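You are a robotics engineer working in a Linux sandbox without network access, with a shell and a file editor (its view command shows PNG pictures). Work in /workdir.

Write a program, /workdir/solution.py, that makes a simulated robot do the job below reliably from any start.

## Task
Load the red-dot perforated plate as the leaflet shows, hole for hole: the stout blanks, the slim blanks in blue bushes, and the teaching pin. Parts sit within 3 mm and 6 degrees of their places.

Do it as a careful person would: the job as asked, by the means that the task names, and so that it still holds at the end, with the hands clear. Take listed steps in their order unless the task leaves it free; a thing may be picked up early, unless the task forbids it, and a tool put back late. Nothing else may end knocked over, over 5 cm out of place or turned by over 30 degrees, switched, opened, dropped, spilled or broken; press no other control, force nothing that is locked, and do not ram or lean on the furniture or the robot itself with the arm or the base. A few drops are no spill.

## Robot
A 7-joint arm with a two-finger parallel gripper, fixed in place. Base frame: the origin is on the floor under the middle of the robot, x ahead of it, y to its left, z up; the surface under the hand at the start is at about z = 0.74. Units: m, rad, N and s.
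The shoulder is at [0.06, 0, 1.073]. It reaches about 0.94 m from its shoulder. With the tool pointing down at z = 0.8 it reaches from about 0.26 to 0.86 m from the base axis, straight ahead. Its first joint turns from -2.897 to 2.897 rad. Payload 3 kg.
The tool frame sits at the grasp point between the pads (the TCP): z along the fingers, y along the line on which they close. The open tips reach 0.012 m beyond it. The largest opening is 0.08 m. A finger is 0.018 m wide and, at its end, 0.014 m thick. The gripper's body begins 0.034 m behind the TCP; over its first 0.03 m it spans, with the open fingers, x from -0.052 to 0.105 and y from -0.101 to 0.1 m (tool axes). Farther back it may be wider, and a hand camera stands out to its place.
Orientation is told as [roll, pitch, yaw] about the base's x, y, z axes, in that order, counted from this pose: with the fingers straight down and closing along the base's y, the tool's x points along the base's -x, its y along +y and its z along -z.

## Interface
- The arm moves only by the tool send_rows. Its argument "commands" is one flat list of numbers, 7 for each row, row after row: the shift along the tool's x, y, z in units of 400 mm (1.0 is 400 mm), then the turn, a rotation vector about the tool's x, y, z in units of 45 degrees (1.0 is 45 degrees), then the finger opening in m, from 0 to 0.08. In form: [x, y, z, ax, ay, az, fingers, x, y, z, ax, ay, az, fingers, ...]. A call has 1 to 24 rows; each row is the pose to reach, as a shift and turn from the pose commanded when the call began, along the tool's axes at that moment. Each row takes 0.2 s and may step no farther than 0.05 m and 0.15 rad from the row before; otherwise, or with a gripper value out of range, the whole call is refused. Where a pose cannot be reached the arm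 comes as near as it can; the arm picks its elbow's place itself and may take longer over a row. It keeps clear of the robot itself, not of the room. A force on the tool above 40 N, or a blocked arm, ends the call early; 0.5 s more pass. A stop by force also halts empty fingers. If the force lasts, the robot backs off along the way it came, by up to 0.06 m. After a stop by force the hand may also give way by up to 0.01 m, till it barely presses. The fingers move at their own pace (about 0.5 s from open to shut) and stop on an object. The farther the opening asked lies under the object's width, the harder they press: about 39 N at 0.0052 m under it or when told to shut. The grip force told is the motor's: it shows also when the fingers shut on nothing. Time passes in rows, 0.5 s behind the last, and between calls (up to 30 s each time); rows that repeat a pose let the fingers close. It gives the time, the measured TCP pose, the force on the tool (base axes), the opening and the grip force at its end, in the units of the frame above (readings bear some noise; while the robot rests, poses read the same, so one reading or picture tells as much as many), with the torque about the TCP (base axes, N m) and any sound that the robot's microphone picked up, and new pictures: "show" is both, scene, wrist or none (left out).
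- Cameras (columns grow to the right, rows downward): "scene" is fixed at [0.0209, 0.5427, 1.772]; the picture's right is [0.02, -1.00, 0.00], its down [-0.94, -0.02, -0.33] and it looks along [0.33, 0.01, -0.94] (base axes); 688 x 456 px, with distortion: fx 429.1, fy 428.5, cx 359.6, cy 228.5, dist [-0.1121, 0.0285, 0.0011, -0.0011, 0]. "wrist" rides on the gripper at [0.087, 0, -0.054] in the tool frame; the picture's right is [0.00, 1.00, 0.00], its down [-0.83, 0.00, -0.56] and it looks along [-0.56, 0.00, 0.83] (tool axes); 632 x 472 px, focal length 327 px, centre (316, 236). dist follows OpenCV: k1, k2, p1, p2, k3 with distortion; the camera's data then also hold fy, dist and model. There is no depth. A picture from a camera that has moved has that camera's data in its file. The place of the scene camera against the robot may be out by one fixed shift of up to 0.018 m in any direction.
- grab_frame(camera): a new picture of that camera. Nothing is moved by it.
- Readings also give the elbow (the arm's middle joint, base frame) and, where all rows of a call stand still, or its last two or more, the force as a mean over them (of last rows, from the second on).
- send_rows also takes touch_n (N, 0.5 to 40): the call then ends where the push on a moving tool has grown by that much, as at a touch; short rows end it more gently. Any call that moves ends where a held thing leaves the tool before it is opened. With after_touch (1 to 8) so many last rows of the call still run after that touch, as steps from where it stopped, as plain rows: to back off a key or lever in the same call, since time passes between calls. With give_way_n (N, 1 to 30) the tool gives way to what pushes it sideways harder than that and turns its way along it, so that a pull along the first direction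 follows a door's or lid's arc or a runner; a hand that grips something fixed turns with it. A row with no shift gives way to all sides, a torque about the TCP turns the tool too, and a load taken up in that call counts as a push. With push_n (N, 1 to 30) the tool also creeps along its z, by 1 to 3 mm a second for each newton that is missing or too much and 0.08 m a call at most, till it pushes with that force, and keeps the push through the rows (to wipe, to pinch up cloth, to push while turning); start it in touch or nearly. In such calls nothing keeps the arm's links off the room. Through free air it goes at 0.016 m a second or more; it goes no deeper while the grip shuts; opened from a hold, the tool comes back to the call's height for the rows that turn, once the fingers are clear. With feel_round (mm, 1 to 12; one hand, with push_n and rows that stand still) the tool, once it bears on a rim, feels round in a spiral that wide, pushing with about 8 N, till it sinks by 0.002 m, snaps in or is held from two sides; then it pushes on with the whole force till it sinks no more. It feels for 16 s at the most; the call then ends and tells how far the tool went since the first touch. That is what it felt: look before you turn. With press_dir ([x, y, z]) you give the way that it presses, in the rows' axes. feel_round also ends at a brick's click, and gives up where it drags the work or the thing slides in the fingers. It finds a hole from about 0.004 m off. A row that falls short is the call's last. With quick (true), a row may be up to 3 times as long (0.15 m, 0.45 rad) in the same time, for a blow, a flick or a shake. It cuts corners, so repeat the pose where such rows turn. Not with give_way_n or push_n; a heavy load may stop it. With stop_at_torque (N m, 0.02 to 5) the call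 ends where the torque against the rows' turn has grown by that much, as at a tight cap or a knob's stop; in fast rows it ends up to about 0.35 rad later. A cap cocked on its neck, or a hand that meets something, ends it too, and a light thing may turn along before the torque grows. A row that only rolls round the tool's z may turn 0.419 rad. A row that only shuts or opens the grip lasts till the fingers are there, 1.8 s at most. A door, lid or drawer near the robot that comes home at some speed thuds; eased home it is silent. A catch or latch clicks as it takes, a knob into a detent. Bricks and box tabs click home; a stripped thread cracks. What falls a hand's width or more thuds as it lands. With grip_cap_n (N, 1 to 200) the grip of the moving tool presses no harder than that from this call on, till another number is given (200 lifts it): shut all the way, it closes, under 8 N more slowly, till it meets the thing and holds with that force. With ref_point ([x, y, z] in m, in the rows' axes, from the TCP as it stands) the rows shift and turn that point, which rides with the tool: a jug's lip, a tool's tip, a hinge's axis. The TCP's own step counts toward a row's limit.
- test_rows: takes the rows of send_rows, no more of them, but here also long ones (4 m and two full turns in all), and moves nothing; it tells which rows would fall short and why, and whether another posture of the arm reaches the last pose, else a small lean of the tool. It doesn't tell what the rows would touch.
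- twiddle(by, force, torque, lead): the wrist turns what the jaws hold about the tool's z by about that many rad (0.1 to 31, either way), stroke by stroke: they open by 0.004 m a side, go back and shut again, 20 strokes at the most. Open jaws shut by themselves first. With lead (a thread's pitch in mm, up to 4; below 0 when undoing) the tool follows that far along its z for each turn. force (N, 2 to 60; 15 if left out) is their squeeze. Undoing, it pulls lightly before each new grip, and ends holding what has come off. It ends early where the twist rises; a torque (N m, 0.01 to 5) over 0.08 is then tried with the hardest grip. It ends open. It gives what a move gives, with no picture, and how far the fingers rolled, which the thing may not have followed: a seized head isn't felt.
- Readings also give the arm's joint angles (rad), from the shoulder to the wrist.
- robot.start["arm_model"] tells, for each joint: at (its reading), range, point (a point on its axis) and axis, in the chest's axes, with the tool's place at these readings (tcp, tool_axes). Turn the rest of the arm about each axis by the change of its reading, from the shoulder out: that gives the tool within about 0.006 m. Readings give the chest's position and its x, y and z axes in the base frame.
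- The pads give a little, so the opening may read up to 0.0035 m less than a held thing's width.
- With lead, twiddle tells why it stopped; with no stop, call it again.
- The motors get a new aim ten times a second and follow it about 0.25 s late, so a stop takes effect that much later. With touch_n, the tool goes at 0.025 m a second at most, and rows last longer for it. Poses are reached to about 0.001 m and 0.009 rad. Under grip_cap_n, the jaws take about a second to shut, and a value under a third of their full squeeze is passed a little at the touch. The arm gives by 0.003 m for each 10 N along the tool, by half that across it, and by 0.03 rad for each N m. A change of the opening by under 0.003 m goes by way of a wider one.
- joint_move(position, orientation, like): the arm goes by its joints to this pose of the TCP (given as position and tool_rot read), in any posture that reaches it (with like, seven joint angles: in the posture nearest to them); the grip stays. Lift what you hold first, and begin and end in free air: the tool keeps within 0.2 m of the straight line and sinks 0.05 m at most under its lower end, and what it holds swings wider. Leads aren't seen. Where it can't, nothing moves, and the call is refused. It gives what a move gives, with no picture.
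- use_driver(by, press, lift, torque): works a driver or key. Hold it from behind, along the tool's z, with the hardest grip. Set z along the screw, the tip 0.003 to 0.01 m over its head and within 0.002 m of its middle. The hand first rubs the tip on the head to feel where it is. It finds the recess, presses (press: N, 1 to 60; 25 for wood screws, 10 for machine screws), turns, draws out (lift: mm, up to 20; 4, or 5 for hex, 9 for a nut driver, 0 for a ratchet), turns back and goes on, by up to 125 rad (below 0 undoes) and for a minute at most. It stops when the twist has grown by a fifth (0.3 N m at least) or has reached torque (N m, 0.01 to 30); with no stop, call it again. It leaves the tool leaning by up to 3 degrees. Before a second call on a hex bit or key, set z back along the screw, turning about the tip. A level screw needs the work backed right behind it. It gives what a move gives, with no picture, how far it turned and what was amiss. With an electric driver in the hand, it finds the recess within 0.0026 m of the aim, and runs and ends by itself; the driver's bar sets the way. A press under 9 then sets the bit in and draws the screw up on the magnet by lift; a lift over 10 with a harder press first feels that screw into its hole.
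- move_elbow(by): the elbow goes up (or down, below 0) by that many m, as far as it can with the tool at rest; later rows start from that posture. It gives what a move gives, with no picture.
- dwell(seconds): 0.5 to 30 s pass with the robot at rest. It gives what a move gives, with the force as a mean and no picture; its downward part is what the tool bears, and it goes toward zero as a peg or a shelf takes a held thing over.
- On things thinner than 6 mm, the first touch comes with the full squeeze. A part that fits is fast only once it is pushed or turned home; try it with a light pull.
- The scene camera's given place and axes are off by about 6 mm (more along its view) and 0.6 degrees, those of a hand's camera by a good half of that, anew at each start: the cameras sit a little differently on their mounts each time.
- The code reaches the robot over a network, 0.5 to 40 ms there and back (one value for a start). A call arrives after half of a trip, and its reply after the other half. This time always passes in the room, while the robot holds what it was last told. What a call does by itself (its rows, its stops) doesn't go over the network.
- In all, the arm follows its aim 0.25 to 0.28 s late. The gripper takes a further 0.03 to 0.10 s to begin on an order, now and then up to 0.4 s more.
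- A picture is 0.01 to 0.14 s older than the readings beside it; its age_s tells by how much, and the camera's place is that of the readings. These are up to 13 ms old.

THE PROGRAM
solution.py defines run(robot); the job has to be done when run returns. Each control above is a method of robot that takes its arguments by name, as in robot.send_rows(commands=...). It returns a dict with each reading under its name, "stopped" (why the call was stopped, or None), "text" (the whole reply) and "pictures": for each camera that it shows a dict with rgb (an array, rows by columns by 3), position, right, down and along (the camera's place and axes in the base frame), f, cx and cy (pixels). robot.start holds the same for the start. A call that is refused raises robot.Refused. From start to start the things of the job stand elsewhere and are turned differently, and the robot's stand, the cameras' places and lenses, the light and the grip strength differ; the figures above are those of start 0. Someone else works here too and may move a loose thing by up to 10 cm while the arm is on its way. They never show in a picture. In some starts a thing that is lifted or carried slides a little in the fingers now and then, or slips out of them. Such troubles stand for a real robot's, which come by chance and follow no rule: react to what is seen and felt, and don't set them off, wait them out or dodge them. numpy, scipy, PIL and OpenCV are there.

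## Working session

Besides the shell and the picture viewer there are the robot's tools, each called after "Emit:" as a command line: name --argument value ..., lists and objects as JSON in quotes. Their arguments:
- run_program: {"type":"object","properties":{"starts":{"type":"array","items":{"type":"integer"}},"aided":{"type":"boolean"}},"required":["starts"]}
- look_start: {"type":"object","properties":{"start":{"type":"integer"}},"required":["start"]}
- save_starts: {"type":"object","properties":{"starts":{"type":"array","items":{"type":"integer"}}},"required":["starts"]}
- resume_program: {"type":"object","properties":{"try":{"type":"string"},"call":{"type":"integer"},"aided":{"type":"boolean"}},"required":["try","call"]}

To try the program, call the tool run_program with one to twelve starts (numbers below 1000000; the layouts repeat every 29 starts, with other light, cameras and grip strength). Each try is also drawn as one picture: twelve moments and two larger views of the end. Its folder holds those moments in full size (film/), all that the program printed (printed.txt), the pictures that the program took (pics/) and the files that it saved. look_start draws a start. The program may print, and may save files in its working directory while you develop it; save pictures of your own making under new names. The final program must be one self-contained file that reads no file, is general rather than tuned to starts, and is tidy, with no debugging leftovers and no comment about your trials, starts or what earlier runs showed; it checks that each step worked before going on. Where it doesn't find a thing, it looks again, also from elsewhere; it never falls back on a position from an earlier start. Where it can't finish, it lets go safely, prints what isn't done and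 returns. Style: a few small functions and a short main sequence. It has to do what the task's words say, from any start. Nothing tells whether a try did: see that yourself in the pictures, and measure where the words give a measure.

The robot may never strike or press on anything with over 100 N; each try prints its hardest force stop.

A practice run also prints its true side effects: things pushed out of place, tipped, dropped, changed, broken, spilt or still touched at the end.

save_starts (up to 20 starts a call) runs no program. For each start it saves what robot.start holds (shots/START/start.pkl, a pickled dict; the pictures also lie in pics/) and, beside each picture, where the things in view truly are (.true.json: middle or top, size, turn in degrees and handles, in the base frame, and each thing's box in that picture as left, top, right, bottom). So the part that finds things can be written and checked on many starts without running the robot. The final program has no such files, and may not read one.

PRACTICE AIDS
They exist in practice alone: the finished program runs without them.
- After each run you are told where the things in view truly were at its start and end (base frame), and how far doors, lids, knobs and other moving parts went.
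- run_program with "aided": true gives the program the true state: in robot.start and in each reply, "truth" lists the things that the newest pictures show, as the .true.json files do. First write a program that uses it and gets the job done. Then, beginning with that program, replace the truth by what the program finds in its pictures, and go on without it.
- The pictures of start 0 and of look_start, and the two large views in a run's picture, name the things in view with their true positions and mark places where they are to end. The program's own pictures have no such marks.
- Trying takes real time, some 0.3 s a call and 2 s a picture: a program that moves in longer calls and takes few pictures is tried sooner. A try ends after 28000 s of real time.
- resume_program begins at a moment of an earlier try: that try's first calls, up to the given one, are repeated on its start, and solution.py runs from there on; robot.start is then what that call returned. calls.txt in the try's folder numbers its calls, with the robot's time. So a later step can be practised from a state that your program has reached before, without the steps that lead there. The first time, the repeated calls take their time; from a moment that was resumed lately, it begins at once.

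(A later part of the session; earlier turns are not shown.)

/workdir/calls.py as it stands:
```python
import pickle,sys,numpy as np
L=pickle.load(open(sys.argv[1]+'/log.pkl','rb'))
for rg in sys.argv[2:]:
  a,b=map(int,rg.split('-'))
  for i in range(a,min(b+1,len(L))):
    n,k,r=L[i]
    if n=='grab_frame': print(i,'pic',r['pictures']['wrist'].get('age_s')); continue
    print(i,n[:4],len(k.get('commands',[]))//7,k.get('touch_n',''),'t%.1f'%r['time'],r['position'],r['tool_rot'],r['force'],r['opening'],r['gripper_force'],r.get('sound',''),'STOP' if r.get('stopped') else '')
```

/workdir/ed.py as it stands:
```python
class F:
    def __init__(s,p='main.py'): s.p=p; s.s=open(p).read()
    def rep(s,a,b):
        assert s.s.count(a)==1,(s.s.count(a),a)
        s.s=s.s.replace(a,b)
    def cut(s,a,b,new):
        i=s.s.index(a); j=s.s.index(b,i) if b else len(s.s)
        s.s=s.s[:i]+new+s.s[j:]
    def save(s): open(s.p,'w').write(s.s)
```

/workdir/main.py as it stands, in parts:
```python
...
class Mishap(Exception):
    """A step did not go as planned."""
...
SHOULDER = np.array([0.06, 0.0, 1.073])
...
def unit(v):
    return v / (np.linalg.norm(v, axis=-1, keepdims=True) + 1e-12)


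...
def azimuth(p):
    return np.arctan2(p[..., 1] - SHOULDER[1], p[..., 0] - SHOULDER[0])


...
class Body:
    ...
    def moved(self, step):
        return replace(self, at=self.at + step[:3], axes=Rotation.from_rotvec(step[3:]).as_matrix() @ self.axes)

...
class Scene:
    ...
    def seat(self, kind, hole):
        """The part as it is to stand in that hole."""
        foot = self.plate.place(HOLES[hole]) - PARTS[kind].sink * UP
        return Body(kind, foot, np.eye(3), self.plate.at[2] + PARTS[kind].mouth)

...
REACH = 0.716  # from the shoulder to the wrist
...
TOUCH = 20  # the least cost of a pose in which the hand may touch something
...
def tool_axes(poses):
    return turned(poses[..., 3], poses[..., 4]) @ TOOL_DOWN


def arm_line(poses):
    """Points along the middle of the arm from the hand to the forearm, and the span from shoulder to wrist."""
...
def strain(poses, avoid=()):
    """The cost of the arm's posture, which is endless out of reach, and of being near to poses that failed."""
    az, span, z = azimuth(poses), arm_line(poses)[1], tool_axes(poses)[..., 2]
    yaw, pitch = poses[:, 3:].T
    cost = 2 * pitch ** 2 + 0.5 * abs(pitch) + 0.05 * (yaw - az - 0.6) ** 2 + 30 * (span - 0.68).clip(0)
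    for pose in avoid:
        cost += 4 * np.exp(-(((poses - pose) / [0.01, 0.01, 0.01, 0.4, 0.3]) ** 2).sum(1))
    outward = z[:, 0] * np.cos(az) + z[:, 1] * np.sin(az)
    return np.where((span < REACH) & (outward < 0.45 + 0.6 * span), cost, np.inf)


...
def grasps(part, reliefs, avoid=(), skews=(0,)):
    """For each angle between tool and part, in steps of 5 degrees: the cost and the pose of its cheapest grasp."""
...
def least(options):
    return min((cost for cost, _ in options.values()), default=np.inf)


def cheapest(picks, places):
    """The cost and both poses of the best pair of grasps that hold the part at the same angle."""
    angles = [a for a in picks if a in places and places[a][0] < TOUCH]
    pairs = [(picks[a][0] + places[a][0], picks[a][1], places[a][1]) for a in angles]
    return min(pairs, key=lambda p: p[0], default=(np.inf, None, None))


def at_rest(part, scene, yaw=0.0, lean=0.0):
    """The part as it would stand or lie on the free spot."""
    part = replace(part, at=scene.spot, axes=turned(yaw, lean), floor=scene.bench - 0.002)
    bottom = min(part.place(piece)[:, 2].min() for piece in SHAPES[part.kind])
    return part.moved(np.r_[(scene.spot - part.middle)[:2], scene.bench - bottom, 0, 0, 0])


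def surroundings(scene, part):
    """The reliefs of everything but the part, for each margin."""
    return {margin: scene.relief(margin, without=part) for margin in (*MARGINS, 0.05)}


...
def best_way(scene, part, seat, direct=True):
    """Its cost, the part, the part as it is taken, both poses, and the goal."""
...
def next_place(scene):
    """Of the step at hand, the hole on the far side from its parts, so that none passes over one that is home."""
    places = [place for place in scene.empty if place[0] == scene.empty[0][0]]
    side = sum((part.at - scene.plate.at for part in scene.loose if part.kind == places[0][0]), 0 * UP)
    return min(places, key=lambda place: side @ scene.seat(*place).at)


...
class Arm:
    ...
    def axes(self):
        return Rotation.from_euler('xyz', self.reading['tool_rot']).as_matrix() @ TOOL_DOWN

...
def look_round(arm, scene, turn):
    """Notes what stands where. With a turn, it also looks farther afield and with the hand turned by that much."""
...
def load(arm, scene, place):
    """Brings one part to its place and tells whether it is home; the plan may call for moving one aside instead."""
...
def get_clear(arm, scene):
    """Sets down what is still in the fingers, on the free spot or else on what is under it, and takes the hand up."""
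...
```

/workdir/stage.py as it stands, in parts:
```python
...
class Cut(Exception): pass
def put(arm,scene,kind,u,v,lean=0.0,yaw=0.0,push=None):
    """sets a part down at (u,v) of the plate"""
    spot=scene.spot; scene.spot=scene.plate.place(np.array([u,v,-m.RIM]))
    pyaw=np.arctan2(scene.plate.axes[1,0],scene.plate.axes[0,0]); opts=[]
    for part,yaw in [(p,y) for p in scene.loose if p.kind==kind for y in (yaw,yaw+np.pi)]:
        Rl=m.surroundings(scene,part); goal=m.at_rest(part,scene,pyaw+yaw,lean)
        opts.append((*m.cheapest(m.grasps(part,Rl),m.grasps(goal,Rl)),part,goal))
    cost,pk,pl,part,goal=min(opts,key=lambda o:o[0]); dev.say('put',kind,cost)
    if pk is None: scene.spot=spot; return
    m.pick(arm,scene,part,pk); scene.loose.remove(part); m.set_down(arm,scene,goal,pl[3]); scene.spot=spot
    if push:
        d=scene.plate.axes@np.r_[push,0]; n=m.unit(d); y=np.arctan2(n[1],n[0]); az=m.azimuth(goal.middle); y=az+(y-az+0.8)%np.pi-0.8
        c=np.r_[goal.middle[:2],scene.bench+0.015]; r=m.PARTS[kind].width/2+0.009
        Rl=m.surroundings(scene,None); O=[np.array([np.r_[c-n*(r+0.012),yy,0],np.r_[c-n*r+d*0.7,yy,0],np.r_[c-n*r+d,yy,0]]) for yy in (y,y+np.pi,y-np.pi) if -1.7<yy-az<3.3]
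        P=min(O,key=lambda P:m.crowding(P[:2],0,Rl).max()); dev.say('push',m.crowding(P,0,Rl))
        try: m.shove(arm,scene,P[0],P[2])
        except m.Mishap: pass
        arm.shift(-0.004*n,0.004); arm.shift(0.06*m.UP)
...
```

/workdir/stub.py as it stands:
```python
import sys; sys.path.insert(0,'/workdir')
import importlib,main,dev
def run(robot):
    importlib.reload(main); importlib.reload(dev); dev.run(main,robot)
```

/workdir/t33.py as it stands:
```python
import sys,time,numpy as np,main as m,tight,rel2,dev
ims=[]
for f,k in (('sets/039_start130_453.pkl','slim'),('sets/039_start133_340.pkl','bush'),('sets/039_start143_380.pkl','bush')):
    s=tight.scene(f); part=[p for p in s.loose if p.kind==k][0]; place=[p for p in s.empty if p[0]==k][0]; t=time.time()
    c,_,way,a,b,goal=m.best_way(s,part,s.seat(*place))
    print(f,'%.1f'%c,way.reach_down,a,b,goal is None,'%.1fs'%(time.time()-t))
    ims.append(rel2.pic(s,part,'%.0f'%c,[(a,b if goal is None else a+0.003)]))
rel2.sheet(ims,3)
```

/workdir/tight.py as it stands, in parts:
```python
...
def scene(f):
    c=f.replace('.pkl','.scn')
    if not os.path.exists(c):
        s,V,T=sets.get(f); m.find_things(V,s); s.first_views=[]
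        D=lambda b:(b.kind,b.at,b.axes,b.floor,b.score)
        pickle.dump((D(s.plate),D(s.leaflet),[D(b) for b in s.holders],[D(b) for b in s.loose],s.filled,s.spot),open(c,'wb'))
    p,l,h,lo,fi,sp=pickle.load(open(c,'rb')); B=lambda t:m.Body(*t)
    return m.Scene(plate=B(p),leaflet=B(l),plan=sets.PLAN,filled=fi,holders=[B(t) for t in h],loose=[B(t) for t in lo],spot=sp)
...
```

```bash
cd /workdir && cat > /tmp/e.py <<'EOF'
import ed
f=ed.F()
f.cut('def plan(scene, seat):','# ---------------------------------------------------------------- the arm','''def apart(a, b):
    return np.linalg.norm((a.middle - b.middle)[:2])


def way_aside(scene, part):
    """A safe way to move the part to the free spot, if there is one."""
    place = next(place for place in scene.empty + scene.plan if place[0] == part.kind)
    cost, *way = best_way(scene, part, scene.seat(*place), direct=False)
    return way if cost < TOUCH else None


def blockers(scene, seat):
    """The loose neighbours of those parts for this seat that the hand could get at without them, the nearest first."""
    for part in (part for part in scene.loose if part.kind == seat.kind):
        near = [other for other in scene.loose if other is not part and apart(other, part) < 0.15]
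        if near and best_way(replace(scene, loose=[part]), part, seat)[0] < TOUCH:
            yield from sorted(near, key=lambda other: apart(other, part))


def plan(scene, seat):
    """The part to take next and its way. One that is in the way, or would get shut in, is moved aside first."""
    best = 3 * TOUCH, None
    for part in sorted(scene.loose, key=lambda part: apart(part, scene.plate)):
        turn = [kind for kind, _ in scene.plan].index(part.kind)
        if part.kind == seat.kind and best[0] > 3:
            cost, *way = best_way(scene, part, seat)
            best = min(best, (cost - 10 * (apart(part, scene.plate) < 0.11), *way), key=lambda b: b[0])
        elif turn > len(scene.filled) and apart(part, scene.plate) < 0.22:
            later = surroundings(replace(scene, filled=scene.plan[:turn]), part)
            if least(grasps(part, later)) > TOUCH and (way := way_aside(scene, part)):
                return way
    for part in blockers(scene, seat) if best[0] > TOUCH else ():
        if way := way_aside(scene, part):
            return way
    if best[1] is None:
        raise Mishap(f'no {seat.kind} is in sight and within reach')
    return best[1:]


''')
f.rep("TURNS = (0, 0, 0.7, -0.7, 1.2, 0.3, -1.1)","TURNS = (0, 0, 0.7, -0.7, 1.2, 0.3, -1.1, 0.5, -0.4)")
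f.save()
EOF
PYTHONPATH=. python /tmp/e.py; python -m py_compile main.py; awk 'length>120' main.py; python - <<'EOF'
import main as m,tight,time,dev
s=tight.scene('sets/039_start143_380.pkl'); t=time.time()
r=m.plan(s,s.seat(*m.next_place(s))); print(dev.B(r[0]),r[2],r[3],dev.B(r[4]),time.time()-t)
EOF
cp stub.py solution.py; grep -n "" runs/039_start143/calls.txt | sed -n 338,346p | cut -c1-150;  grep -n "" runs/039_start133/calls.txt | sed -n 299,307p | cut -c1-150; sed -n 134,143p runs/039_start143/trace.txt | cut -c1-200;  sed -n 115,124p runs/039_start133/trace.txt | cut -c1-200
```

```text
slim(0.7003 0.3351 0.7459 ax -0.00 -0.00 1.00 s0.64) [ 0.7003  0.3351  0.8119  1.4322 -0.    ] [0.5206 0.1935 0.806  0.9477 0.    ] slim(0.5206 0.1935 0.7400 ax 0.00 0.00 1.00 s0.64) 10.346834897994995
338:338 698.1 s send_rows
339:339 700.5 s send_rows
340:340 702.4 s send_rows
341:341 704.4 s send_rows
342:342 704.4 s grab_frame
343:343 715.4 s send_rows
344:344 716.6 s send_rows
345:345 716.6 s grab_frame
346:346 720.6 s send_rows
299:299 608.0 s send_rows
300:300 610.5 s send_rows
301:301 612.0 s send_rows
302:302 613.9 s send_rows
303:303 613.9 s grab_frame
304:304 620.6 s send_rows
305:305 621.8 s send_rows
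306:306 621.8 s grab_frame
307:307 625.6 s send_rows
[322 7.7s] plan bush(0.3864 0.2772 0.7472 ax 0.55 0.82 0.16 s0.90) [3.2, 55.0] pick [0.4033 0.3026 0.7567 0.9859 0.7164] place [ 0.5165  0.46    0.7971  1.3418 -0.6981] seat
[333 0.4s] pick held [15.73  0.   27.81] -39.0 open 0.019 grip 27.5
[336 0.4s] see_held [13.73 -0.01 29.94] -39.0 slid 2.9 best [0.62 0.7 ]
[336 0.0s] see_plate [0.5092 0.4876 0.7796] -45.03 holes 7
[339 0.0s] lower_in True foot-seat [0.07 0.48 5.64] force [1.3, 3.8, 1.5]
[342 0.1s] see_plate [0.5087 0.4872 0.7796] -44.92 holes 9
[342 0.0s] is_home bush True [0.79 0.14 0.1  0.1 ]
[342 6.4s] plan bush(0.7376 0.3700 0.7467 ax -0.92 0.36 0.15 s0.78) [55.0] pick [ 0.7126  0.3797  0.756   2.7695 -0.0679] place [ 0.5271  0.204   0.7564  1.0472 -0.0635] bush(0.5136 0.1807 0.7473 ax 0
   stop@349 stopped in row 3: the force on the tool changed by as much as was asked; the commanded pos [-0.4, -1.0, 0.5]
[349] MISHAP the hand met something on its way to the bush
[281 4.7s] plan bush(0.5525 -0.2634 0.7401 ax -0.00 0.00 1.00 s0.87) [57.2, 0.5] pick [ 0.5525 -0.2634  0.7726  0.1589 -0.0001] place [0.6435 0.062  0.7941 0.4558 0.    ] seat
[294 0.4s] pick held [-0.12  0.   32.03] 0.1 open 0.02 grip 33.9
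[297 0.3s] see_held [ 0.39  0.05 31.84] 0.1 slid 0.5 best [0.81 0.81]
[297 0.0s] see_plate [0.6546 0.0848 0.7796] -89.99 holes 26
[300 0.0s] lower_in True foot-seat [-0.41  0.53  2.82] force [0.2, -2.4, 0.2]
[303 0.0s] see_plate [0.6549 0.0849 0.7796] -89.99 holes 24
[303 0.0s] is_home bush True [0.83 0.74 0.11 0.16]
[303 4.2s] plan bush(0.6384 -0.0631 0.7472 ax 0.96 0.26 0.15 s0.91) [56.8] pick [ 0.6652 -0.0559  0.7562  0.2628  0.1132] place [0.4351 0.3467 0.7564 0.5236 0.111 ] bush(0.4110 0.3328 0.7473 ax 0.86 0
   stop@310 stopped in row 2: the force on the tool changed by as much as was asked; the commanded pos [0.9, -0.5, 1.4]
[310] MISHAP the hand met something on its way to the bush
```

Emit:
resume_program --try "039_start143" --call 353 --aided true

```text
start 143: the program ran to its end; ended at 1257 s after 275 calls; force stops 0; side effects: none; picture: runs/040_start143/film.png
truly, at the start (base frame, m): stout carbide blank middle [0.23, 0.66, 0.796], turned 127.0 degrees; stout carbide blank middle [0.256, 0.625, 0.796], turned 127.0 degrees; stout carbide blank middle [0.283, 0.59, 0.796], turned 127.0 degrees; teaching pin middle [0.415, 0.667, 0.781], turned 19.0 degrees; reducing bush middle [0.45, 0.275, 0.756], turned 140.0 degrees; slim carbide blank middle [0.669, 0.366, 0.786], turned 135.0 degrees; reducing bush middle [0.514, 0.316, 0.756], turned -57.0 degrees; slim carbide blank middle [0.7, 0.335, 0.786], turned 135.0 degrees; reducing bush middle [0.361, 0.486, 0.756], turned -29.0 degrees; slim carbide blank middle [0.731, 0.304, 0.786], turned 135.0 degrees; reducing bush middle [0.743, 0.43, 0.756], turned 22.0 degrees; slim carbide blank middle [0.762, 0.273, 0.786], turned 135.0 degrees; narrow blank holder middle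 [0.243, 0.642, 0.755], turned -53.0 degrees
truly, at the end (base frame, m): stout carbide blank middle [0.551, 0.529, 0.805], turned 91.0 degrees; stout carbide blank middle [0.583, 0.496, 0.805], turned 99.0 degrees; stout carbide blank middle [0.518, 0.562, 0.805], turned 59.0 degrees; teaching pin middle [0.5, 0.415, 0.796], turned -5.0 degrees; reducing bush middle [0.484, 0.495, 0.775], turned 69.0 degrees; slim carbide blank middle [0.451, 0.528, 0.795], turned 124.0 degrees; reducing bush middle [0.518, 0.463, 0.775], turned 14.0 degrees; slim carbide blank middle [0.484, 0.495, 0.795], turned 106.0 degrees; reducing bush middle [0.451, 0.528, 0.775], turned -23.0 degrees; slim carbide blank middle [0.518, 0.463, 0.795], turned 133.0 degrees; reducing bush middle [0.55, 0.43, 0.775], turned -68.0 degrees; slim carbide blank middle [0.55, 0.43, 0.795], turned 150.0 degrees; narrow blank holder middle [0.243, 0.642, 0.755], turned -53.0 degrees
The plate is loaded.
```

Emit:
resume_program --try "039_start133" --call 314 --aided true

```text
start 133: the program ran to its end; ended at 1083 s after 260 calls; force stops 0; side effects: none; picture: runs/041_start133/film.png
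truly, at the start (base frame, m): stout carbide blank middle [0.601, 0.37, 0.796], turned 89.0 degrees; stout carbide blank middle [0.6, 0.326, 0.796], turned 89.0 degrees; stout carbide blank middle [0.599, 0.282, 0.796], turned 89.0 degrees; teaching pin middle [0.641, 0.511, 0.781], turned 28.0 degrees; reducing bush middle [0.428, 0.023, 0.756], turned -28.0 degrees; slim carbide blank middle [0.695, -0.104, 0.786], turned 85.0 degrees; reducing bush middle [0.828, -0.225, 0.756], turned 130.0 degrees; slim carbide blank middle [0.692, -0.148, 0.786], turned 85.0 degrees; reducing bush middle [0.778, -0.161, 0.756], turned -81.0 degrees; slim carbide blank middle [0.688, -0.192, 0.786], turned 85.0 degrees; reducing bush middle [0.552, -0.263, 0.756], turned 22.0 degrees; slim carbide blank middle [0.685, -0.236, 0.786], turned 85.0 degrees; wide blank holder middle [0.663, -0.168, 0.755], turned -95.0 degrees
truly, at the end (base frame, m): stout carbide blank middle [0.714, 0.131, 0.805], turned 66.0 degrees; stout carbide blank middle [0.714, 0.085, 0.805], turned 59.0 degrees; stout carbide blank middle [0.714, 0.04, 0.805], turned 59.0 degrees; teaching pin middle [0.596, 0.04, 0.796], turned 2.0 degrees; reducing bush middle [0.643, 0.155, 0.776], turned -67.0 degrees; reducing bush middle [0.644, 0.063, 0.775], turned 158.0 degrees; slim carbide blank middle [0.644, 0.108, 0.795], turned 64.0 degrees; reducing bush middle [0.644, 0.108, 0.775], turned -52.0 degrees; slim carbide blank middle [0.644, 0.064, 0.795], turned 80.0 degrees; reducing bush middle [0.643, 0.015, 0.775], turned 68.0 degrees; slim carbide blank middle [0.643, 0.015, 0.795], turned 102.0 degrees; narrow blank holder middle [0.6, 0.348, 0.755], turned -91.0 degrees
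The plate is loaded.
```

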